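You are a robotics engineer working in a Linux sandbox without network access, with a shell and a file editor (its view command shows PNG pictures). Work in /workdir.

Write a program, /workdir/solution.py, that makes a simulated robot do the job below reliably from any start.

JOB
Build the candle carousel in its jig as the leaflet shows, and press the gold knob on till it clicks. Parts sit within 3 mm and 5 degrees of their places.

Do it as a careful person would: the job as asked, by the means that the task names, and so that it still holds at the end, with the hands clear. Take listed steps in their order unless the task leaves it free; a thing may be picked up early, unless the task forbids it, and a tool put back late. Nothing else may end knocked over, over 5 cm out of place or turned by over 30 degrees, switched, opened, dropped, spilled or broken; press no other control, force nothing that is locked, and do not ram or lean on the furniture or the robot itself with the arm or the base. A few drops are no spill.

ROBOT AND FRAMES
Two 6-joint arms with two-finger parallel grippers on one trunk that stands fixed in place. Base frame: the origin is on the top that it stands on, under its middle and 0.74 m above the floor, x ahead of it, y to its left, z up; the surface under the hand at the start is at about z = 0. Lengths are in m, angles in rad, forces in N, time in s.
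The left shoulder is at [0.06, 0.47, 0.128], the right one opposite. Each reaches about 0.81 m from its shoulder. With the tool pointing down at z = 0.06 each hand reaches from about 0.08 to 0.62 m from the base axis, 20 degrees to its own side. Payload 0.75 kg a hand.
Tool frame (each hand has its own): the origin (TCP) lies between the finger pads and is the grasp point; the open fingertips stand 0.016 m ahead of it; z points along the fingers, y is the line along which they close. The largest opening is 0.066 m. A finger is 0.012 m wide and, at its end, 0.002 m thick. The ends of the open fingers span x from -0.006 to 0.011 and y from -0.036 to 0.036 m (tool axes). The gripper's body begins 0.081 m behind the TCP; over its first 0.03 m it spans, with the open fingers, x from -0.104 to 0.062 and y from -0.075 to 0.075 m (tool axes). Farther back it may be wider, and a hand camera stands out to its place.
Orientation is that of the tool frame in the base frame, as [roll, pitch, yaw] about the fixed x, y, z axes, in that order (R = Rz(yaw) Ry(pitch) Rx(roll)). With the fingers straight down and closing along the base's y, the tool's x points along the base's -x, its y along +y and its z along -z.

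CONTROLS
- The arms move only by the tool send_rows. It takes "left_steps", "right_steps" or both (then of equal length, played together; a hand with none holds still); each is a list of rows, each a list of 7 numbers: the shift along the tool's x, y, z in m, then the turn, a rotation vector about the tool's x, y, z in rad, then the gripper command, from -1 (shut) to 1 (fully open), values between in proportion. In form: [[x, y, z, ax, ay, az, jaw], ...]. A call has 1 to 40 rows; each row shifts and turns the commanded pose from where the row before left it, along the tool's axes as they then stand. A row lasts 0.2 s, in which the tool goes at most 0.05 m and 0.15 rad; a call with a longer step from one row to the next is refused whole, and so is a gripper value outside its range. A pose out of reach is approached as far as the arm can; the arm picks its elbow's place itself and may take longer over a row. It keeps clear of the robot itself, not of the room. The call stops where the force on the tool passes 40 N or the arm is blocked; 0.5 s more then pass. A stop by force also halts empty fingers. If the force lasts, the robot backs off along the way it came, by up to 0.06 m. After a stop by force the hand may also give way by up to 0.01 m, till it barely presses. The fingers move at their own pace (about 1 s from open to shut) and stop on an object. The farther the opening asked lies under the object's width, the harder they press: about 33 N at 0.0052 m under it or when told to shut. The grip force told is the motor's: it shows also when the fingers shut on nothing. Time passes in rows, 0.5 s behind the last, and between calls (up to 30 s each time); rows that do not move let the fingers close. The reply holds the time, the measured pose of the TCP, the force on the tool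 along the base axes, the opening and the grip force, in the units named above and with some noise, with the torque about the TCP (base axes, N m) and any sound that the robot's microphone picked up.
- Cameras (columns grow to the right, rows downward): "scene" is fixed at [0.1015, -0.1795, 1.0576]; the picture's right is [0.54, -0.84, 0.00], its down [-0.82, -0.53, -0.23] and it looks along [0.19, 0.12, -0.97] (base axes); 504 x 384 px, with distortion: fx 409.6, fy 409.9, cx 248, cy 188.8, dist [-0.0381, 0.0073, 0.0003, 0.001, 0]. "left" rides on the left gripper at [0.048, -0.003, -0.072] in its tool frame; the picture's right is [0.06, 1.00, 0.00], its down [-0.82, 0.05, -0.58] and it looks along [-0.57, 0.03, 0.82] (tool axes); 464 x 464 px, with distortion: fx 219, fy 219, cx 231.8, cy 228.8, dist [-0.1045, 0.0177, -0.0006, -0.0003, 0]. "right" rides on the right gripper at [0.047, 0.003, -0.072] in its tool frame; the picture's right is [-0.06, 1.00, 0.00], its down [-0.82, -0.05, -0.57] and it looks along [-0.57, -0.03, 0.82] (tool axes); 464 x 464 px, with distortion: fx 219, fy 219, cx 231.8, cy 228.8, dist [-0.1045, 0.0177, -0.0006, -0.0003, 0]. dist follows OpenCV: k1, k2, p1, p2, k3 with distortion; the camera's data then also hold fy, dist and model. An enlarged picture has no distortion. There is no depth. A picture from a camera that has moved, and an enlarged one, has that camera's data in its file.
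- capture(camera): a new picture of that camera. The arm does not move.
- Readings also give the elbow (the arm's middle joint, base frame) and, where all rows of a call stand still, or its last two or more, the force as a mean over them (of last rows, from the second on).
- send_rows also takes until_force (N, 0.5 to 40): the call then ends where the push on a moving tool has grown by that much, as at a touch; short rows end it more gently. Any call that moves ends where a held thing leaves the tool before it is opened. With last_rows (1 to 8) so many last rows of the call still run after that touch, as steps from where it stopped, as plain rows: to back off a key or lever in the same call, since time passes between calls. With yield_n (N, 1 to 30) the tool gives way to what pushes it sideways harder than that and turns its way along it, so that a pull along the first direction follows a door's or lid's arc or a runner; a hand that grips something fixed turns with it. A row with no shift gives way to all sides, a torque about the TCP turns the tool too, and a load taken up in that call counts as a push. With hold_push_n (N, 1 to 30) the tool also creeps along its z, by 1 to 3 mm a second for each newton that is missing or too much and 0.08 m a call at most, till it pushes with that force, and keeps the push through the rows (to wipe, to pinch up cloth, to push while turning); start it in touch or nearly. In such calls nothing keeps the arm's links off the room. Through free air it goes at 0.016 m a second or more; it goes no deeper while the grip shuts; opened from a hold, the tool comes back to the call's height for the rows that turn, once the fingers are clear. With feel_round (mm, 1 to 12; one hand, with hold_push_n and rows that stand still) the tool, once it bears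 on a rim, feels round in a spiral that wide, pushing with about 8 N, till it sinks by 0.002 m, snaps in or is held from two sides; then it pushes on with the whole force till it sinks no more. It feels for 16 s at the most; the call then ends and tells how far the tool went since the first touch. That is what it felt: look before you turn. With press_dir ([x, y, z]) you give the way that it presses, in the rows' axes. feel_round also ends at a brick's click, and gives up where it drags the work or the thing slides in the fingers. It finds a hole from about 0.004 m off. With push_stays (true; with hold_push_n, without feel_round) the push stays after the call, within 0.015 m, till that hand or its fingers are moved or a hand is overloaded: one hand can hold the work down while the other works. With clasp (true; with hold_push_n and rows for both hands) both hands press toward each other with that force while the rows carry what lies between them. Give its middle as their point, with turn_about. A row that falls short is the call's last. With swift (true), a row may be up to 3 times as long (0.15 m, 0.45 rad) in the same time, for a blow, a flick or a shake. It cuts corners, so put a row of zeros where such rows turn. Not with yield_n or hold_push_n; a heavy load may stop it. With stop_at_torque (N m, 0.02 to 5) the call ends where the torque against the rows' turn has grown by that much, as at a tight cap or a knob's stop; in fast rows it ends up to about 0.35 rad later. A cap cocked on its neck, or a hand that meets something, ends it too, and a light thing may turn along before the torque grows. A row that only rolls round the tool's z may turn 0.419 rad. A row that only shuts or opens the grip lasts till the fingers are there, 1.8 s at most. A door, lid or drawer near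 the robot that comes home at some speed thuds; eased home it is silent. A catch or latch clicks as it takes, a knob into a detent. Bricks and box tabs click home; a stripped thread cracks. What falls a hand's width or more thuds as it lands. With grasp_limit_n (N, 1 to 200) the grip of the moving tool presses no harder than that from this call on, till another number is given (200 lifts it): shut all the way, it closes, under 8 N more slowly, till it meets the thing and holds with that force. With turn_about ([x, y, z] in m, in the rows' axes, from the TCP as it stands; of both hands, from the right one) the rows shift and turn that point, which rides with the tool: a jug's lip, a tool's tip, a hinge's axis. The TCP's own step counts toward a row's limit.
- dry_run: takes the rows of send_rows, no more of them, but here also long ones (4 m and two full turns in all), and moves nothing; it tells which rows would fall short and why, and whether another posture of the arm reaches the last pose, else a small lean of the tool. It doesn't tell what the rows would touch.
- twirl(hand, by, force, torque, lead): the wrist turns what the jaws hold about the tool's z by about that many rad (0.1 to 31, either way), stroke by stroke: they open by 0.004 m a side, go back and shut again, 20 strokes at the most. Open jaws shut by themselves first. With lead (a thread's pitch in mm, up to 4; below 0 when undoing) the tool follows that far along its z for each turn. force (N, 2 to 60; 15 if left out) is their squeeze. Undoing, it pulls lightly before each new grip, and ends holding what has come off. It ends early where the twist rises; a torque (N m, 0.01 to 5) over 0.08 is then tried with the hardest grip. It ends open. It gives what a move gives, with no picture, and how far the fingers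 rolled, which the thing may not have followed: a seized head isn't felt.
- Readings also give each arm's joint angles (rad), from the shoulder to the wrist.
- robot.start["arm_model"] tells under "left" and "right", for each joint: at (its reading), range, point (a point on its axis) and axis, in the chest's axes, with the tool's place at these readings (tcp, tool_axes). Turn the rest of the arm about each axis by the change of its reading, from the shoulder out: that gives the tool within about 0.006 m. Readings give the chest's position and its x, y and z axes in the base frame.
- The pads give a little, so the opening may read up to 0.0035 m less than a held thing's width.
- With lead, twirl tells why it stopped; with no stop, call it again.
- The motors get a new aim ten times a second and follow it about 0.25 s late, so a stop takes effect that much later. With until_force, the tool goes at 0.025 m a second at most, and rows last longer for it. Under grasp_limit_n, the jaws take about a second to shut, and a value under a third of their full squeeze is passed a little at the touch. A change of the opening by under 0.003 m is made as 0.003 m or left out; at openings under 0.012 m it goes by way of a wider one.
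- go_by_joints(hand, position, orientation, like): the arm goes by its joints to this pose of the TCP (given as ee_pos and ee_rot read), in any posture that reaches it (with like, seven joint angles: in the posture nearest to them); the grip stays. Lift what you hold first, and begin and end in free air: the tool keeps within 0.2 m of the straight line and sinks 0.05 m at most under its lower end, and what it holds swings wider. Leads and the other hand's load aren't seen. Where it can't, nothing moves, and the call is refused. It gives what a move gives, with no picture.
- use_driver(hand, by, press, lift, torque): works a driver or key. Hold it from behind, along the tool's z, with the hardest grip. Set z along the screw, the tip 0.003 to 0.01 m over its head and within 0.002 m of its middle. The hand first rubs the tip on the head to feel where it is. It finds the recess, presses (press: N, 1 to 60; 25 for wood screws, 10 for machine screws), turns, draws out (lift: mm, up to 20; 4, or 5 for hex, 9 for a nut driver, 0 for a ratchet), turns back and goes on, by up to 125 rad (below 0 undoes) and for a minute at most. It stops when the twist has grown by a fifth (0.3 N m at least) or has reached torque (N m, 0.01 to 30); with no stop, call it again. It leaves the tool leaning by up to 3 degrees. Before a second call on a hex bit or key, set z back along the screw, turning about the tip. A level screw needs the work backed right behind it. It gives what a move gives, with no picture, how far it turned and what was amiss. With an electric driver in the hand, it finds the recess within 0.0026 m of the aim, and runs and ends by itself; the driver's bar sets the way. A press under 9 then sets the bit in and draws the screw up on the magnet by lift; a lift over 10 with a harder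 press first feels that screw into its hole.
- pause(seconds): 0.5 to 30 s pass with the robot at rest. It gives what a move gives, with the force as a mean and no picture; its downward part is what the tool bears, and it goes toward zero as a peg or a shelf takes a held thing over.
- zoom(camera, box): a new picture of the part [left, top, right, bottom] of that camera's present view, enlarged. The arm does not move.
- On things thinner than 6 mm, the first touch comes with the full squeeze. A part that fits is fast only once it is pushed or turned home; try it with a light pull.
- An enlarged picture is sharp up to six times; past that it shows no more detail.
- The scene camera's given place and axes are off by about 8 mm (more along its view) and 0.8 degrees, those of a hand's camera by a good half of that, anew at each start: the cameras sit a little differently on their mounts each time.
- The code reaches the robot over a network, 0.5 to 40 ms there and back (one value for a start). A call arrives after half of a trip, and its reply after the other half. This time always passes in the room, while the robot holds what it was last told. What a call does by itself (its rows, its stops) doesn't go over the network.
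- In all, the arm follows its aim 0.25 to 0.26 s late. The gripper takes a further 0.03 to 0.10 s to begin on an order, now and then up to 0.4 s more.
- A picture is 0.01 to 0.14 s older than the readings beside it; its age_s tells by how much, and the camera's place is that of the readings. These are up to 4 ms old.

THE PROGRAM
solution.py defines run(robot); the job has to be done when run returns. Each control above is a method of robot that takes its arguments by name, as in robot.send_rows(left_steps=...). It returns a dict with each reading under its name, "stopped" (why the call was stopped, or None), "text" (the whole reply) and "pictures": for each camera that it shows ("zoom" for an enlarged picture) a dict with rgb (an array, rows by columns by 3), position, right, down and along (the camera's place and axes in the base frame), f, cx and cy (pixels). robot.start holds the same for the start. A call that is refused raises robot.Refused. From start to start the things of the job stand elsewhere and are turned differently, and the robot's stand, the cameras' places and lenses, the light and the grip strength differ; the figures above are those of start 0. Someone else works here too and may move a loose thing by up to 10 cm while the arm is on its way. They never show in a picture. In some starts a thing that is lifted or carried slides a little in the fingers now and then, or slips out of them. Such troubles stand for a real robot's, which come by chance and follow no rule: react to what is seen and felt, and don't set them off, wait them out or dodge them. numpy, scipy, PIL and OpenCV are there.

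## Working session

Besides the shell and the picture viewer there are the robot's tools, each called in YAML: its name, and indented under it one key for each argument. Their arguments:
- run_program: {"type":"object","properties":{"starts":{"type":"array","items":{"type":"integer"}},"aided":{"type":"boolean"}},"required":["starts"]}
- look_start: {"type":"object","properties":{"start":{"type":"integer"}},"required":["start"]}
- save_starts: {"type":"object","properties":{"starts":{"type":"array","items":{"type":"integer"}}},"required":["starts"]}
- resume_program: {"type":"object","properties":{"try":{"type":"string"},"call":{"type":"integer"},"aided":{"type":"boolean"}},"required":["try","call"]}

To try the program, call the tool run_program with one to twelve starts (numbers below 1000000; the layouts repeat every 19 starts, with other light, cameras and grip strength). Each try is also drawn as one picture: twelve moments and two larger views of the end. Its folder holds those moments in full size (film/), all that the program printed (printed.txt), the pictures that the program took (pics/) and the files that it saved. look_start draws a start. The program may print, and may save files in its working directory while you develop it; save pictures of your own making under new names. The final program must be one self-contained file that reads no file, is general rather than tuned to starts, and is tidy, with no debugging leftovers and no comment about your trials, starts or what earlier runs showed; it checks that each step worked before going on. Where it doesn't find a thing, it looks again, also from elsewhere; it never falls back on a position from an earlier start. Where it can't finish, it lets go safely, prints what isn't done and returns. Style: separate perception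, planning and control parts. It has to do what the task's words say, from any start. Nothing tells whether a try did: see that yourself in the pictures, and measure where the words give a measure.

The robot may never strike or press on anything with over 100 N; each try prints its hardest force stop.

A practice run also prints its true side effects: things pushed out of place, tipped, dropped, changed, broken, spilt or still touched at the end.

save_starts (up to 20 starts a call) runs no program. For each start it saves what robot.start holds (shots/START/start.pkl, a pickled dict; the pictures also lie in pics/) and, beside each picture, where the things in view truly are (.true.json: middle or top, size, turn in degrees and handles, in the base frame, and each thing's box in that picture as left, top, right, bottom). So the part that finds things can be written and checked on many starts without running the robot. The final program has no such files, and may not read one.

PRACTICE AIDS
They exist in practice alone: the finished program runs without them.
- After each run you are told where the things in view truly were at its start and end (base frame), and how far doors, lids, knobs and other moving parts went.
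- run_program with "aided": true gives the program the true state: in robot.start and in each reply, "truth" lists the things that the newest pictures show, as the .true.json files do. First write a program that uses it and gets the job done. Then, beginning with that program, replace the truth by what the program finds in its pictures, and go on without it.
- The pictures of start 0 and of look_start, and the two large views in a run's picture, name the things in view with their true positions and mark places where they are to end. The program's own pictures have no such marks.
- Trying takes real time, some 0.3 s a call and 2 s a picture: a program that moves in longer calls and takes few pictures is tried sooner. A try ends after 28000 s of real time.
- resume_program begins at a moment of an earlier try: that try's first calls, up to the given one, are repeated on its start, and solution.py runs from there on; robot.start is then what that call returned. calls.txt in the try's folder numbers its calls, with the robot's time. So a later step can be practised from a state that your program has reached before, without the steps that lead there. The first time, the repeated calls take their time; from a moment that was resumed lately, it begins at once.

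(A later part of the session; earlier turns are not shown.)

```bash
cd /workdir; cat runs/012_start7/log.txt | cut -c1-220 | tail -n +20 | head -80
```

```text
  fit 20 calibrate: lens 0.85 [ 1.19  0.1   0.1   0.1   0.16 -0.02]; base 0.85
  fit 21 study_fingers: lens 0.34 [-0.16 -0.1   0.89  0.12 -0.12 -0.05]; fingers 0.34
  fit 22 calibrate: lens 0.89 [ 0.37 -0.23 -0.06  0.12  0.08 -0.01]; base 0.89
  fit 23 study_fingers: lens 0.93 [ 0.1  -0.1   0.21  0.12  0.04 -0.04]; fingers 0.93
  fit 24 calibrate: lens 0.88 [-1.67  1.04  0.13 -0.11 -0.21  0.1 ]; base 0.88
===== turntable left 135.0 88.8
  fit 25 inspect: turntable 0.67 [ 1.08 -0.13 -0.28 -0.07 -0.34  0.82]
  fit 26 inspect: turntable 0.62 [-0.04  0.02  0.07 -0.03 -0.   -0.02]
  fit 27 inspect: turntable 0.64 [-0.46 -0.43  0.64 -0.1   0.08  0.01]
gripped turntable left 0.0062 [ 3.09 -0.43  7.87]
  fit 28 watch: turntable 0.70 [-0.24  0.09  0.08 -0.03  0.06 -0.  ]
  fit 29 watch: turntable 0.78 [-2.   -1.15 -5.27 -0.7   0.81  0.01]; lens 0.89 [-0.1   0.18  0.14  0.05 -0.1   0.02]; lens 0.73 [ 1.8  -0.02 -1.36 -0.17 -0.2  -0.03]; base 0.79
watch [-5.28 -0.97 32.  ] lean [0.99 0.44] sd [0.08 0.06 0.06 0.05 0.04 0.08] [-0.2, -0.8, 1.3] 0.0062
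  fit 30 watch: turntable 0.76 [ 0.06 -0.02 -0.48  0.35  0.17 -0.18]; lens 0.88 [ 0.13 -0.15 -0.09  0.19 -0.06 -0.03]; lens 0.71 [ 1.66 -0.83 -0.4   0.16  0.28 -0.12]; base 0.80
watch [ 0.22  0.94 20.16] lean [ 0.24 -0.56] sd [0.07 0.06 0.05 0.05 0.05 0.07] [0.4, -1.7, 1.6] 0.0065
trim False 144.4
  fit 31 watch: turntable 0.76 [ 0.06 -0.08  0.47 -0.01 -0.   -0.04]; lens 0.88 [ 0.17 -0.14  0.34  0.16 -0.07 -0.04]; lens 0.70 [ 1.94 -0.79 -0.2   0.17  0.34 -0.1 ]; base 0.79
watch [ 0.67 -2.55 22.43] lean [0.11 0.3 ] sd [0.07 0.06 0.05 0.05 0.05 0.07] [-1.4, -0.2, -0.4] 0.0065
  fit 32 watch: turntable 0.77 [-0.55 -0.04 -0.    0.1  -0.01  0.09]; lens 0.90 [-0.48 -0.52  0.39  0.25 -0.09  0.03]; lens 0.71 [ 1.78 -1.25 -0.43  0.24  0.29 -0.03]; base 0.82
watch [ 1.25 -4.22 18.32] lean [0.02 0.16] sd [0.07 0.06 0.05 0.05 0.05 0.07] [-1.6, 2.2, 1.7] 0.0065
  fit 33 watch: turntable 0.75 [ 0.14  0.12  0.13 -0.03 -0.02 -0.06]; lens 0.89 [-0.33 -0.27  0.46  0.21 -0.11 -0.02]; lens 0.69 [ 1.9  -1.06 -0.5   0.23  0.22 -0.05]; base 0.80
watch [-0.01  0.66 20.48] lean [0.03 0.08] sd [0.07 0.06 0.05 0.05 0.05 0.07] [4.8, -6.7, -0.5] 0.0065
trim False 174.8
  fit 34 watch: turntable 0.75 [ 0.01  0.03  0.12 -0.06  0.03 -0.01]; lens 0.88 [-0.21 -0.1   0.56  0.16 -0.07 -0.02]; lens 0.69 [ 1.89 -0.98 -0.44  0.24  0.24 -0.05]; base 0.78
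watch [ 0.6   0.65 20.75] lean [-0.12  0.3 ] sd [0.07 0.06 0.05 0.05 0.05 0.07] [0.4, -0.3, -0.8] 0.0065
  fit 35 watch: turntable 0.77 [ 0.03 -0.11  0.02  0.07  0.01 -0.03]; lens 0.89 [-0.08 -0.32  0.6   0.18 -0.09 -0.08]; lens 0.72 [ 1.81 -1.17 -0.5   0.25  0.21 -0.02]; base 0.81
watch [ 2.27 -0.44 18.28] lean [-0.44  0.05] sd [0.07 0.06 0.05 0.05 0.05 0.07] [-1.6, 4.1, 2.4] 0.0065
  fit 36 watch: turntable 0.75 [-0.29  0.22 -0.54  0.02  0.04  0.02]; lens 0.87 [-0.35 -0.22  0.01  0.17 -0.08 -0.03]; lens 0.69 [ 1.92 -0.96 -0.37  0.23  0.27 -0.05]; base 0.77
watch [-0.93 -0.12 21.1 ] lean [0.16 0.23] sd [0.07 0.06 0.05 0.05 0.05 0.07] [0.3, -0.8, 1.9] 0.0065
trim False 205.1
  fit 37 watch: turntable 0.76 [ 0.61  0.02  0.5  -0.16  0.03 -0.08]; lens 0.89 [ 0.47  0.27  0.4   0.04 -0.04 -0.1 ]; lens 0.69 [ 2.13 -0.75 -0.04  0.11  0.3  -0.05]; base 0.77
watch [ 1.19 -1.9  22.9 ] lean [-0.34  0.74] sd [0.07 0.06 0.05 0.06 0.05 0.07] [0.7, -0.9, -0.6] 0.0065
  fit 38 watch: turntable 0.77 [-0.44  0.15 -0.28  0.29  0.05  0.11]; lens 0.90 [-0.02 -0.36  0.38  0.24 -0.07 -0.02]; lens 0.72 [ 1.91 -1.26 -0.46  0.27  0.25 -0.01]; base 0.82
watch [ 0.89 -3.25 18.29] lean [-0.33  0.35] sd [0.07 0.05 0.05 0.05 0.05 0.07] [-2.7, 3.4, 5.0] 0.0065
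  fit 39 watch: turntable 0.74 [-0.99  0.91 -0.29  0.1   0.29  0.11]; lens 0.81 [-0.46  0.25  0.28  0.25  0.19  0.12]; lens 0.68 [ 2.14 -1.03 -0.56  0.26  0.24 -0.01]; base 0.71
watch [-1.64 -0.26 21.14] lean [0.4  0.05] sd [0.07 0.06 0.05 0.05 0.05 0.07] [2.4, -5.9, -0.5] 0.0065
trim False 235.3
  fit 40 watch: turntable 0.76 [ 1.1  -0.56  0.58 -0.14 -0.21 -0.17]; lens 0.87 [ 0.39  0.16  0.62  0.15  0.02 -0.05]; lens 0.69 [ 2.02 -0.75  0.04  0.12  0.32 -0.06]; base 0.76
watch [ 2.47  0.32 22.  ] lean [-0.58  0.02] sd [0.08 0.06 0.06 0.06 0.05 0.07] [0.4, 0.9, -0.8] 0.0065
  fit 41 watch: turntable 0.77 [-0.4   0.09 -0.05  0.22 -0.08  0.08]; lens 0.88 [-0.36 -0.33  0.49  0.17 -0.12  0.01]; lens 0.72 [ 1.8  -1.23 -0.53  0.26  0.2  -0.01]; base 0.80
watch [ 2.95 -0.84 18.31] lean [-0.78 -0.35] sd [0.07 0.06 0.05 0.05 0.05 0.07] [-0.8, 2.3, 5.1] 0.0065
  fit 42 watch: turntable 0.76 [ 0.11  0.11 -0.05 -0.02  0.11 -0.02]; lens 0.89 [ 0.05 -0.16  0.39  0.14 -0.05  0.  ]; lens 0.69 [ 1.88 -1.17 -0.56  0.27  0.22 -0.03]; base 0.79
watch [-2.    0.64 20.54] lean [ 0.15 -0.23] sd [0.07 0.06 0.05 0.05 0.05 0.07] [3.3, -7.3, 0.5] 0.0065
trim False 265.9
  fit 43 watch: turntable 0.76 [-0.2  -0.22 -0.17 -0.01  0.04 -0.05]; lens 0.89 [-0.04 -0.34  0.28  0.15 -0.03 -0.01]; lens 0.69 [ 1.93 -1.   -0.41  0.25  0.26 -0.05]; base 0.78
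watch [ 0.37 -2.   21.54] lean [-0.56  0.41] sd [0.07 0.06 0.05 0.05 0.05 0.07] [0.4, -1.3, -0.4] 0.0065
  fit 44 watch: turntable 0.78 [-0.03  0.13 -0.01  0.08 -0.1   0.07]; lens 0.89 [-0.41 -0.45  0.3   0.21 -0.12  0.04]; lens 0.73 [ 1.84 -1.26 -0.51  0.3   0.23 -0.02]; base 0.82
watch [ 0.77 -3.79 18.32] lean [-0.61  0.42] sd [0.07 0.06 0.05 0.05 0.05 0.07] [-0.4, 1.3, 4.0] 0.0065
  fit 45 watch: turntable 0.76 [ 0.68  0.25 -0.09 -0.12  0.03 -0.03]; lens 0.88 [ 0.38  0.05  0.22  0.13 -0.08  0.02]; lens 0.69 [ 1.88 -0.98 -0.45  0.24  0.23 -0.05]; base 0.77
watch [ 0.11  0.68 20.94] lean [0.04 0.06] sd [0.08 0.06 0.05 0.05 0.05 0.07] [3.2, -5.7, 0.8] 0.0065
trim False 296.4
  fit 46 watch: turntable 0.75 [-0.44  0.08  0.29  0.08  0.01 -0.09]; lens 0.88 [ 0.02  0.08  0.43  0.16 -0.11 -0.04]; lens 0.69 [ 1.95 -0.85 -0.48  0.2   0.22 -0.14]; base 0.78
watch [ 1.19 -1.34 21.54] lean [-0.24  0.54] sd [0.07 0.06 0.05 0.05 0.05 0.07] [-0.2, 0.8, -1.0] 0.0065
  fit 47 watch: turntable 0.78 [-0.21 -0.31 -0.1   0.1  -0.02  0.08]; lens 0.88 [-0.4  -0.52  0.32  0.19 -0.17  0.04]; lens 0.73 [ 1.84 -1.14 -0.49  0.25  0.21 -0.11]; base 0.80
watch [ 1.79 -3.39 18.33] lean [-0.28  0.48] sd [0.07 0.06 0.05 0.05 0.05 0.07] [-1.7, 3.9, 4.1] 0.0065
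```

```bash
cd /workdir && ls -la . src dev runs && wc -l src/*.py dev/*.py && cat src/a_head.py src/b_geom.py src/c_kit.py
```

```text
.:
total 120
drwxr-xr-x  9 agent agent  4096 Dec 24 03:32 .
drwxr-xr-x 22 root  root   4096 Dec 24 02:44 ..
drwxr-xr-x  3 agent agent  4096 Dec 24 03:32 dev
drwxr-xr-x  2 agent agent  4096 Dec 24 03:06 out
drwxr-xr-x  2 agent agent  4096 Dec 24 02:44 pics
drwxr-xr-x 17 agent agent  4096 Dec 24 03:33 runs
drwxr-xr-x 21 agent agent  4096 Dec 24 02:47 shots
-rw-r--r--  1 agent agent 78887 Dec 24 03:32 solution.py
drwxr-xr-x  2 agent agent  4096 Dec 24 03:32 src
drwxr-xr-x  3 agent agent  4096 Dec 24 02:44 start0

dev:
total 116
drwxr-xr-x 3 agent agent 4096 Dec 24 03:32 .
drwxr-xr-x 9 agent agent 4096 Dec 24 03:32 ..
drwxr-xr-x 2 agent agent 4096 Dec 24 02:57 __pycache__
-rw-r--r-- 1 agent agent  268 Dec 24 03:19 build.py
-rw-r--r-- 1 agent agent 2724 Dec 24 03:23 dbg.py
-rw-r--r-- 1 agent agent  274 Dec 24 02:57 dump.py
-rw-r--r-- 1 agent agent 3422 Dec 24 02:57 kin0.py
-rw-r--r-- 1 agent agent  639 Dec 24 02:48 mont.py
-rw-r--r-- 1 agent agent  820 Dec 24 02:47 sheet.py
-rw-r--r-- 1 agent agent  562 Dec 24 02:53 t1.py
-rw-r--r-- 1 agent agent  654 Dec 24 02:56 t2.py
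-rw-r--r-- 1 agent agent 1687 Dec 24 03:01 t3.py
-rw-r--r-- 1 agent agent  585 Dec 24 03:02 t4.py
-rw-r--r-- 1 agent agent 1631 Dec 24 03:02 t5.py
-rw-r--r-- 1 agent agent 1247 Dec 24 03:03 t6.py
-rw-r--r-- 1 agent agent  687 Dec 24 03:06 t7.py
-rw-r--r-- 1 agent agent  886 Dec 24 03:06 t8.py
-rw-r--r-- 1 agent agent 3830 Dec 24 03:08 t9.py
-rw-r--r-- 1 agent agent 3776 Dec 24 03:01 tools.py
-rw-r--r-- 1 agent agent  252 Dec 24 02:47 tr.py
-rw-r--r-- 1 agent agent 1104 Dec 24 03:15 u1.py
-rw-r--r-- 1 agent agent 2098 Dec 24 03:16 u2.py
-rw-r--r-- 1 agent agent  240 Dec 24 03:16 u3.py
-rw-r--r-- 1 agent agent 1476 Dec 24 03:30 u4.py
-rw-r--r-- 1 agent agent 2828 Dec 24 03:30 u5.py
-rw-r--r-- 1 agent agent  615 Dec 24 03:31 u6.py
-rw-r--r-- 1 agent agent  586 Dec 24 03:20 x1.py
-rw-r--r-- 1 agent agent 1214 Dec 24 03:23 x2.py
-rw-r--r-- 1 agent agent 1283 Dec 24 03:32 x3.py

runs:
total 68
drwxr-xr-x 17 agent agent 4096 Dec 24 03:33 .
drwxr-xr-x  9 agent agent 4096 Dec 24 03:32 ..
drwxr-xr-x  3 agent agent 4096 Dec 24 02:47 002_start1
drwxr-xr-x  4 agent agent 4096 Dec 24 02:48 003_start0
drwxr-xr-x  4 agent agent 4096 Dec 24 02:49 004_start11
drwxr-xr-x  4 agent agent 4096 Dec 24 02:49 004_start18
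drwxr-xr-x  4 agent agent 4096 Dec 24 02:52 005_start18
drwxr-xr-x  4 agent agent 4096 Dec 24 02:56 006_start18
drwxr-xr-x  4 agent agent 4096 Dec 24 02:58 007_start11
drwxr-xr-x  4 agent agent 4096 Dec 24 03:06 008_start18
drwxr-xr-x  4 agent agent 4096 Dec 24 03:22 009_start0
drwxr-xr-x  4 agent agent 4096 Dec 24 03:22 009_start4
drwxr-xr-x  4 agent agent 4096 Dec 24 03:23 010_start4
drwxr-xr-x  4 agent agent 4096 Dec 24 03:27 011_start2
drwxr-xr-x  4 agent agent 4096 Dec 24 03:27 011_start4
drwxr-xr-x  4 agent agent 4096 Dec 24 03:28 011_start9
drwxr-xr-x  4 agent agent 4096 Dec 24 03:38 012_start7

src:
total 96
drwxr-xr-x 2 agent agent  4096 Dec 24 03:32 .
drwxr-xr-x 9 agent agent  4096 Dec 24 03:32 ..
-rw-r--r-- 1 agent agent   646 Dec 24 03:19 a_head.py
-rw-r--r-- 1 agent agent 10871 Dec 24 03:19 b_geom.py
-rw-r--r-- 1 agent agent  6679 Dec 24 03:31 c_kit.py
-rw-r--r-- 1 agent agent 15491 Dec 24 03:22 d_vision.py
-rw-r--r-- 1 agent agent  7522 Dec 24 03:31 e_arm.py
-rw-r--r-- 1 agent agent  5895 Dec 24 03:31 f_plan.py
-rw-r--r-- 1 agent agent  3425 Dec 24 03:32 f_seats.py
-rw-r--r-- 1 agent agent  8520 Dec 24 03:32 g_hand.py
-rw-r--r-- 1 agent agent  7824 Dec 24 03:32 h_bench.py
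-rw-r--r-- 1 agent agent  7987 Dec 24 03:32 j_fit.py
    20 src/a_head.py
   252 src/b_geom.py
   122 src/c_kit.py
   301 src/d_vision.py
   151 src/e_arm.py
   118 src/f_plan.py
    81 src/f_seats.py
   184 src/g_hand.py
   154 src/h_bench.py
   149 src/j_fit.py
     6 dev/build.py
    47 dev/dbg.py
     5 dev/dump.py
    66 dev/kin0.py
    10 dev/mont.py
    15 dev/sheet.py
     9 dev/t1.py
    14 dev/t2.py
    27 dev/t3.py
    15 dev/t4.py
    29 dev/t5.py
    20 dev/t6.py
    14 dev/t7.py
    16 dev/t8.py
    46 dev/t9.py
    65 dev/tools.py
     4 dev/tr.py
    21 dev/u1.py
    37 dev/u2.py
     4 dev/u3.py
    22 dev/u4.py
    42 dev/u5.py
    12 dev/u6.py
    10 dev/x1.py
    20 dev/x2.py
    22 dev/x3.py
  2130 total
"""Builds the candle carousel in its jig with two arms.

Geometry    rigid transforms, solids and the shapes of the kit
Perception  fits those shapes to the edges in the camera pictures
Planning    arm kinematics, clearances, grasps and paths
Control     moves the soft arms and learns how they differ from their readings
Assembly    the steps of the leaflet, each one checked before the next
"""
import functools
import itertools

import cv2
import numpy as np
from scipy.sparse.csgraph import dijkstra
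from scipy.spatial import ConvexHull
from scipy.spatial.transform import Rotation

MM = 1e-3
DEG = np.pi / 180
UP = np.array([0.0, 0.0, 1.0])
# ======================================================================================
# Geometry
# ======================================================================================

def frame(rot=None, pos=(0, 0, 0)):
    out = np.eye(4)
    if rot is not None:
        out[:3, :3] = rot
    out[:3, 3] = pos
    return out


def inverse(pose):
    return frame(pose[:3, :3].T, -pose[:3, :3].T @ pose[:3, 3])


def apply(pose, points):
    return np.asarray(points) @ pose[:3, :3].T + pose[:3, 3]


def turn(vector):
    return Rotation.from_rotvec(vector).as_matrix()


def turn_vector(rot):
    return Rotation.from_matrix(rot).as_rotvec()


def about(axis, angle):
    """Rotation matrices about coordinate axis 0, 1 or 2, for one angle or an array."""
    angle = np.asarray(angle, float)
    out = np.zeros(angle.shape + (3, 3))
    i, j = (axis + 1) % 3, (axis + 2) % 3
    out[..., axis, axis] = 1
    out[..., i, i] = out[..., j, j] = np.cos(angle)
    out[..., j, i] = np.sin(angle)
    out[..., i, j] = -np.sin(angle)
    return out


def norm(vector):
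    return np.linalg.norm(vector, axis=-1)


def unit(vector):
    return vector / np.maximum(norm(vector), 1e-12)[..., None]


def wrap(angle, period=2 * np.pi):
    return (angle + period / 2) % period - period / 2


def standing(x, y, z=0.0, yaw=0.0):
    return frame(about(2, yaw), (x, y, z))


def shifted(pose, shift):
    return frame(pose[:3, :3], pose[:3, 3] + shift)


def nudged(pose, twist):
    """The pose shifted and turned about its own origin, both along the outer axes."""
    return frame(turn(twist[3:]) @ pose[:3, :3], pose[:3, 3] + twist[:3])


def twist_between(start, end):
    rot = end[..., :3, :3] @ np.swapaxes(start[..., :3, :3], -1, -2)
    return np.concatenate([end[..., :3, 3] - start[..., :3, 3], turn_vector(rot)], -1)


def yaw_of(pose):
    return np.arctan2(pose[1, 0], pose[0, 0])


def lean_of(pose):
    return np.arccos(np.clip(pose[2, 2], -1, 1))


def swing(start, end):
    """The smallest rotation that takes one unit vector to another."""
    axis = np.cross(start, end)
    return turn(unit(axis) * np.arctan2(norm(axis), start @ end))


# How each surface looks: log brightness, red against green, red and green against blue.
PAINTS = {"table": (0.0, 0.22, 0.42), "wood": (-0.1, 0.24, 0.55), "walnut": (-0.6, 0.33, 0.45),
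          "green": (-0.7, -0.45, 0.0), "gold": (-0.3, 0.33, 1.5), "red": (-0.9, 1.2, 0.5),
          "white": (0.1, 0.05, 0.05), "black": (-1.7, 0.05, 0.05), "hole": (-2.0, -0.2, 0.1),
          "steel": (-0.1, 0.03, 0.03), "hand": (-2.0, 0.1, 0.1)}
PAINT = {name: index for index, name in enumerate(PAINTS)}


class Lathe:
    """A solid of revolution about a vertical axis. The profile rows are radius and height
    in mm; they run outward along the underside, up, and inward over the top. A third entry
    names the paint from there on."""

    def __init__(self, profile, at=(0, 0), traced=True):
        self.at = np.array([at[0], at[1], 0.0]) * MM
        self.rz = np.array([row[:2] for row in profile], float) * MM
        names = itertools.accumulate((row[2:] for row in profile[:-1]), lambda old, new: new or old)
        self.paint = np.array([PAINT[name[0]] for name in names])
        self.step = np.diff(self.rz, axis=0)
        self.normal = unit(self.step[:, ::-1] * (1, -1))
        self.traced = traced

    def edges(self, eye, spacing):
        """Points and tangents along the outline and the creases, as seen from the eye."""
        eye = eye - self.at
        reach, bearing = np.hypot(eye[0], eye[1]), np.arctan2(eye[1], eye[0])
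        rz, tangent_rz, angle, around = [], [], [], []
        for k, (step, (nr, nz)) in enumerate(zip(self.step, self.normal)):
            r, z = self.rz[k]
            if abs(nr * r - nz * (eye[2] - z)) < abs(nr) * reach:
                side = np.arccos((nr * r - nz * (eye[2] - z)) / (nr * reach))
                count = int(norm(step) / spacing + 0.8)
                along = self.rz[k] + np.outer((np.arange(count) + 0.5) / max(count, 1), step)
                rz.append(np.vstack([along, along]))
                angle.append(np.repeat([side, -side], count))
                tangent_rz.append(np.tile(step, (2 * count, 1)))
                around.append(np.zeros(2 * count))
            r, z = self.rz[k + 1]
            if r < 0.4 * MM:
                continue
            pair = self.normal[k:k + 2]
            count = max(8, int(2 * np.pi * r / spacing))
            ring = (np.arange(count) + 0.5) * 2 * np.pi / count
            facing = np.outer(pair[:, 0], reach * np.cos(ring) - r) + pair[:, 1:] * (eye[2] - z) > 0
            sharp = len(pair) == 1 or pair[0] @ pair[1] < 0.6 or self.paint[k] != self.paint[k + 1]
            ring = ring[facing.any(0) if sharp else facing[0] != facing[1]]
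            rz.append(np.tile((r, z), (len(ring), 1)))
            angle.append(ring)
            tangent_rz.append(np.zeros((len(ring), 2)))
            around.append(np.ones(len(ring)))
        rz, tangent_rz, around = np.vstack(rz), np.vstack(tangent_rz), np.concatenate(around)
        angle = np.concatenate(angle) + bearing
        c, s = np.cos(angle), np.sin(angle)
        points = np.c_[rz[:, 0] * c, rz[:, 0] * s, rz[:, 1]] + self.at
        tangents = np.c_[tangent_rz[:, 0] * c - around * s, tangent_rz[:, 0] * s + around * c, tangent_rz[:, 1]]
        return points, unit(tangents)

    def cast(self, eye, rays):
        """Distance along each unit ray to the solid, and the paint and normal met there."""
        depth, paint, normal = np.full(len(rays), np.inf), np.zeros(len(rays), int), np.zeros_like(rays)
        eye = eye - self.at
        flat = np.maximum(norm(rays[:, :2]), 1e-9)
        near = np.abs(eye[0] * rays[:, 1] - eye[1] * rays[:, 0]) / flat < self.rz[:, 0].max() + 1e-5
        if near.any():
            d = rays[near]
            dz = np.where(np.abs(d[:, 2:]) < 1e-4, 1e-4, d[:, 2:])
            t0, dt = (self.rz[:-1, 1] - eye[2]) / dz, self.step[:, 1] / dz
            dd, de = flat[near, None] ** 2, d[:, :2] @ eye[:2, None]
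            r0, dr = self.rz[:-1, 0], self.step[:, 0]
            a = dd * dt * dt - dr * dr
            b = (dd * t0 + de) * dt - r0 * dr
            c = (dd * t0 + 2 * de) * t0 + eye[:2] @ eye[:2] - r0 * r0
            root = np.sqrt(np.maximum(b * b - a * c, 0))
            a = np.where(np.abs(a) < 1e-18, 1e-18, a)
            best = np.full(t0.shape, np.inf)
            for u in ((-b - root) / a, (-b + root) / a):
                t = t0 + u * dt
                best = np.where((root > 0) & (u >= 0) & (u <= 1) & (t > 0) & (t < best), t, best)
            piece = best.argmin(1)
            depth[near], paint[near] = best.min(1), self.paint[piece]
            outward = unit(eye[:2] + d[:, :2] * np.minimum(depth[near], 9)[:, None])
            normal[near] = np.c_[outward * self.normal[piece, :1], self.normal[piece, 1]]
        return depth, paint, normal


class Block:
    """The convex solid spanned by corners given in mm."""

    def __init__(self, corners, paint, traced=True):
        self.corners = np.array(corners, float) * MM
        hull = ConvexHull(self.corners)
        alike = hull.equations[:, :3] @ hull.equations[:, :3].T > 0.9999
        self.planes = hull.equations[np.unique(alike.argmax(1))]
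        self.paint, self.traced = PAINT[paint], traced
        self.ribs = []
        for i, (face, others) in enumerate(zip(hull.simplices, hull.neighbors)):
            for k, j in enumerate(others):
                if i < j and not alike[i, j]:
                    self.ribs.append((*self.corners[np.delete(face, k)], hull.equations[[i, j]]))

    def edges(self, eye, spacing):
        points, tangents = [np.zeros((0, 3))], [np.zeros((0, 3))]
        for start, end, planes in self.ribs:
            facing = planes[:, :3] @ eye + planes[:, 3] > 0
            if facing[0] != facing[1] or (facing[0] and planes[0, :3] @ planes[1, :3] < 0.6):
                count = int(norm(end - start) / spacing + 0.5)
                points.append(start + np.outer((np.arange(count) + 0.5) / max(count, 1), end - start))
                tangents.append(np.tile(unit(end - start), (count, 1)))
        return np.vstack(points), np.vstack(tangents)

    def cast(self, eye, rays):
        slope = rays @ self.planes[:, :3].T
        t = -(self.planes[:, :3] @ eye + self.planes[:, 3]) / np.where(np.abs(slope) < 1e-12, 1e-12, slope)
        entries = np.where(slope < 0, t, -np.inf)
        enter, leave = entries.max(1), np.where(slope >= 0, t, np.inf).min(1)
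        depth = np.where((enter < leave) & (enter > 0), enter, np.inf)
        return depth, np.full(len(rays), self.paint), self.planes[entries.argmax(1), :3]


def box(x, y, z, paint, traced=True):
    return Block(list(itertools.product(x, y, z)), paint, traced)


def spot(at, radius, height, paint):
    """A round mark on a level face: a hole or the head of a screw."""
    return Lathe([(radius, height, paint), (radius, height + 0.02), (0, height + 0.02)], at)


def wedge(near, far, paint, traced=True):
    """The solid between two level rectangles, each given as its x range, y range and height."""
    return Block([(x, y, z) for xs, ys, z in (near, far) for x in xs for y in ys], paint, traced)


class Bulk:
    """The room a thing takes up, as six-sided blocks and as balls (x, y, z, radius). The edges
    of the blocks are among the balls, with no radius."""

    def __init__(self, blocks=(), balls=(), pitch=0.03):
        points = [np.linspace(a, b, int(norm(b - a) / pitch) + 2) for block in blocks for a, b, _ in block.ribs]
        points = np.unique(np.vstack(points + [np.zeros((0, 3))]).round(6), axis=0)
        self.balls = np.vstack([np.pad(points, ((0, 0), (0, 1))), np.reshape(balls, (-1, 4))])
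        self.planes = np.array([block.planes for block in blocks]).reshape(-1, 6, 4)

    @staticmethod
    def of(pieces):
        """The union of (bulk, pose) pairs."""
        out = Bulk()
        for bulk, pose in pieces:
            out.balls = np.vstack([out.balls, np.c_[apply(pose, bulk.balls[:, :3]), bulk.balls[:, 3]]])
            out.planes = np.vstack([out.planes, bulk.planes @ inverse(pose)])
        return out


def rod(radius, foot, top):
    """Balls that fill an upright cylinder given in mm."""
    inset = min(0.6 * radius, (top - foot) / 2)
    heights = np.linspace(foot + inset, top - inset, int((top - foot) / max(radius, 5)) + 1)
    return [np.array([0, 0, z, radius]) * MM for z in heights]


def post(radius, foot, top):
    return [box((-radius, radius), (-radius, radius), (foot, top), "wood")]


def disc(radius, foot, top):
    """Four blocks that make up an octagon."""
    corners = box((-radius, radius), (-0.414 * radius, 0.414 * radius), (foot, top), "wood").corners / MM
    return [Block(corners @ about(2, k * 45 * DEG), "wood") for k in range(4)]
# ======================================================================================
# Geometry: the kit and the hands (mm)
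# ======================================================================================

BASE_TOP, WASHER_TOP, PIN_TOP = 22.0, 26.2, 44.5
CUP_PLACES, CUP_FLOOR, CUP_RIM = list(itertools.product((-62, 62), repeat=2)), 24.0, 36.3
PILLAR_PLACES, PILLAR_FOOT, PILLAR_HEAD, PILLAR_TOP = [(0, -70), (0, 70)], 12.0, 139.0, 151.0
RING_PLACES = [(31 * np.cos(a), 31 * np.sin(a)) for a in np.arange(3) * 120 * DEG]
DISC_TOP, RING_RIM, SHAFT_TOP, SPINDLE_TOP = 7.7, 13.7, 141.0, 177.0
HUB_TOP = 26.0


class Kind:
    """A sort of thing: its look, the room it takes up standing and carried, and how it is
    gripped (height of the pads' middle, width there, and the tool's tilts, best first)."""

    def __init__(self, name, solids, bulk, load=None, grip=0.0, width=0.0, tilts=(), period=0.0):
        self.name, self.solids, self.bulk, self.load = name, solids, bulk, load or bulk
        self.grip, self.width, self.tilts = grip * MM, width * MM, np.array(tilts) * DEG
        self.period = period * DEG
        self.height = (self.load.balls[:, 2] + self.load.balls[:, 3]).max()
        self.centre = self.height / 2 * UP
        self.radius = norm(self.load.balls[:, :2]).max()


BASE = Kind(
    "base",
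    [box((-85, 85), (-85, 85), (4, BASE_TOP), "green"),
     Lathe([(11.1, BASE_TOP, "gold"), (11.1, WASHER_TOP), (3.8, WASHER_TOP), (3.8, 43), (2.3, PIN_TOP), (0, PIN_TOP)]),
     *[Lathe([(16, BASE_TOP, "gold"), (16, 23.5), (10.4, 23.5), (10.4, CUP_RIM), (7.6, CUP_RIM), (7.6, CUP_FLOOR),
              (0, CUP_FLOOR)], at) for at in CUP_PLACES],
     *[spot(at, 5.1, BASE_TOP, "hole") for at in PILLAR_PLACES],
     box((-97, 97), (-97, 97), (0, 4), "walnut", traced=False),
     *[box(*sides, (4, 12), "walnut", traced=False)
       for across in ((86, 97), (-97, -86)) for sides in ((across, (-30, 30)), ((-30, 30), across))]],
    Bulk([box((-85, 85), (-85, 85), (0, BASE_TOP), "green"), box((-97, 97), (-97, 97), (0, 12), "walnut")],
         [np.array([x, y, 27, 12]) * MM for x, y in CUP_PLACES] + rod(4, BASE_TOP, PIN_TOP), pitch=0.06),
    period=180)

TURNTABLE = Kind(
    "turntable",
    [Lathe([(0, 0, "wood"), (47, 0), (47, DISC_TOP), (9, DISC_TOP), (9, 22), (4, 28), (4, SHAFT_TOP),
            (2.4, SHAFT_TOP, "gold"), (2.4, 174.8), (1.6, 176.4), (0, SPINDLE_TOP)]),
     *[Lathe([(13, DISC_TOP, "wood"), (14.45, DISC_TOP), (14.45, RING_RIM), (11.35, RING_RIM), (11.35, DISC_TOP),
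              (10, DISC_TOP)], at) for at in RING_PLACES]],
    Bulk(disc(47, 0, RING_RIM), rod(9, 8, 28) + rod(4, 28, SHAFT_TOP) + rod(2.6, SHAFT_TOP, SPINDLE_TOP), pitch=0.1),
    Bulk(disc(47, 0, RING_RIM) + post(4, RING_RIM, SPINDLE_TOP)),
    grip=130, width=8, tilts=(45, 55, 35, 62), period=120)

SNOWMAN = Kind(
    "snowman",
    [Lathe([(0, 0, "white"), (10.8, 0), (10.8, 8.8), (12.5, 14), (12.55, 18), (11.35, 22), (8.8, 26.4, "red"),
            (9.9, 26.4), (9.9, 30.4), (8.9, 30.4, "white"), (9.8, 35), (9, 38), (7.3, 41.5, "black"), (10.3, 41.5),
            (10.3, 43.6), (7, 43.6), (7, 55), (6, 56), (0, 56)])],
    Bulk([], rod(12.6, 0, 27) + rod(10.3, 27, 44) + rod(7.5, 44, 56)),
    Bulk(post(11.5, 0, 44) + post(7, 44, 56)),
    grip=41, width=20, tilts=(45, 38, 52, 30, 20))

CANDLE = Kind(
    "candle",
    [Lathe([(0, 0, "red"), (7.3, 0), (7.3, 53.3), (2.95, 61.7), (0, 61.7)])],
    Bulk([], rod(7.5, 0, 58) + rod(3, 58, 66)), Bulk(post(7, 0, 66)),
    grip=46, width=14.6, tilts=(35, 42, 28, 20, 50, 13))

PILLAR = Kind(
    "pillar",
    [Lathe([(0, 0, "wood"), (4.7, 0), (4.7, PILLAR_FOOT), (11.2, PILLAR_FOOT), (11.2, 22), (8.3, 27.6), (11.3, 38),
            (7.6, 50.6), (8.7, 70), (9.3, 95), (9, 115), (7, 121.3), (11.2, 127.7), (11.2, PILLAR_HEAD),
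            (4.06, PILLAR_HEAD), (4.06, 150), (3.1, PILLAR_TOP), (0, PILLAR_TOP)])],
    Bulk([], rod(11.4, PILLAR_FOOT, PILLAR_HEAD) + rod(4.2, PILLAR_HEAD, PILLAR_TOP)),
    Bulk(post(4.5, 0, PILLAR_FOOT) + post(10.5, PILLAR_FOOT, PILLAR_HEAD) + post(4, PILLAR_HEAD, PILLAR_TOP)),
    grip=134, width=22.4, tilts=(42, 35, 50, 28, 20, 57))

BAR = Kind(
    "bar",
    [box((-86, 86), (-13, 13), (0, 12), "green"), *[spot((x, 0), 5, 12, "hole") for x in (-70, 0, 70)]],
    Bulk([box((-86, 86), (-13, 13), (0, 12), "green")]),
    grip=12, width=26, tilts=(20, 27, 12, 33, 4), period=180)

FAN = Kind(
    "fan",
    [Lathe([(0, 0, "red"), (15.9, 0), (15.9, 24.65), (14.55, HUB_TOP), (2.6, HUB_TOP, "hole"), (0, HUB_TOP)]),
     Lathe([(15.9, 8, "wood"), (82, 8), (82, 12), (15.9, 14)], traced=False)],
    Bulk(disc(80, 2, 15) + post(14, 0, HUB_TOP)),
    grip=26.5, width=31.8, tilts=(20, 27, 12, 33, 4))

KNOB = Kind(
    "knob",
    [Lathe([(0, 0, "gold"), (10, 0), (10, 11.4), (4.9, 17.3), (7.8, 21), (8, 24), (6.2, 28), (1, 36), (0, 36)])],
    Bulk([], rod(10.5, 0, 14) + rod(8, 14, 36)), Bulk(post(9.5, 0, 36)),
    grip=12, width=20, tilts=(20, 27, 12, 33, 4))

# The stretch of a rack around one of the parts that stand in it.
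RACK = Kind("rack", [box((-33, 33), (-17, 17), (0, 20), "walnut")], Bulk([box((-33, 33), (-18, 18), (0, 21), "walnut")]))

LEAFLET = Kind("leaflet", [Block([(x + d, y, z) for x, z in ((-96, 0), (80, 262)) for y in (-210, 210) for d in (0, 2)], "white")],
               Bulk([wedge(((-97, 97), (-210, 210), 0), ((78, 97), (-210, 210), 265), "white")]), period=360)

PAD = np.array([3.0, 0.0, 8.0]) * MM    # the middle of the pads in the tool frame
PALM = [box((-27, 27), (-76, 76), (-100, -70), "hand", False), box((27, 62), (-14, 14), (-96, -70), "hand", False),
        box((-118, -37), (-25, 25), (-138, -94), "hand", False), box((-37, 20), (-34, 34), (-220, -100), "hand", False)]
FOREARM_BLOCK = box((-30, 325), (-33, 33), (-28, 28), "hand", False)
FOREARM_BULK = Bulk([FOREARM_BLOCK], pitch=0.06)
TURRET = Bulk([box((-85, 85), (-85, 85), (-128, 45), "hand")], pitch=0.06)
POLE = Bulk([box((-55, 55), (-55, 55), (0, 40), "hand"), box((-28, 28), (-28, 28), (0, 800), "hand")], pitch=0.04)


@functools.cache
def fingers(opening):
    """The solids of both fingers for an opening in mm."""
    solids = []
    for side in (1, -1):
        tip, middle, root = (((x0, x1), side * (opening / 2 + np.array([y0, y1])), z) for x0, x1, y0, y1, z in
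                             ((-1.2, 8.8, -0.13, 1.53, 15.3), (-10.9, 14, 2.6, 14.1, -12), (-27, 27, 5, 29, -52)))
        solids += [wedge(tip, middle, "hand"), wedge(middle, root, "hand", False),
                   box(root[0], root[1], (-70, -52), "hand", False)]
    return solids


@functools.cache
def hand_bulk(opening):
    return Bulk(fingers(opening) + PALM, pitch=0.045)
```

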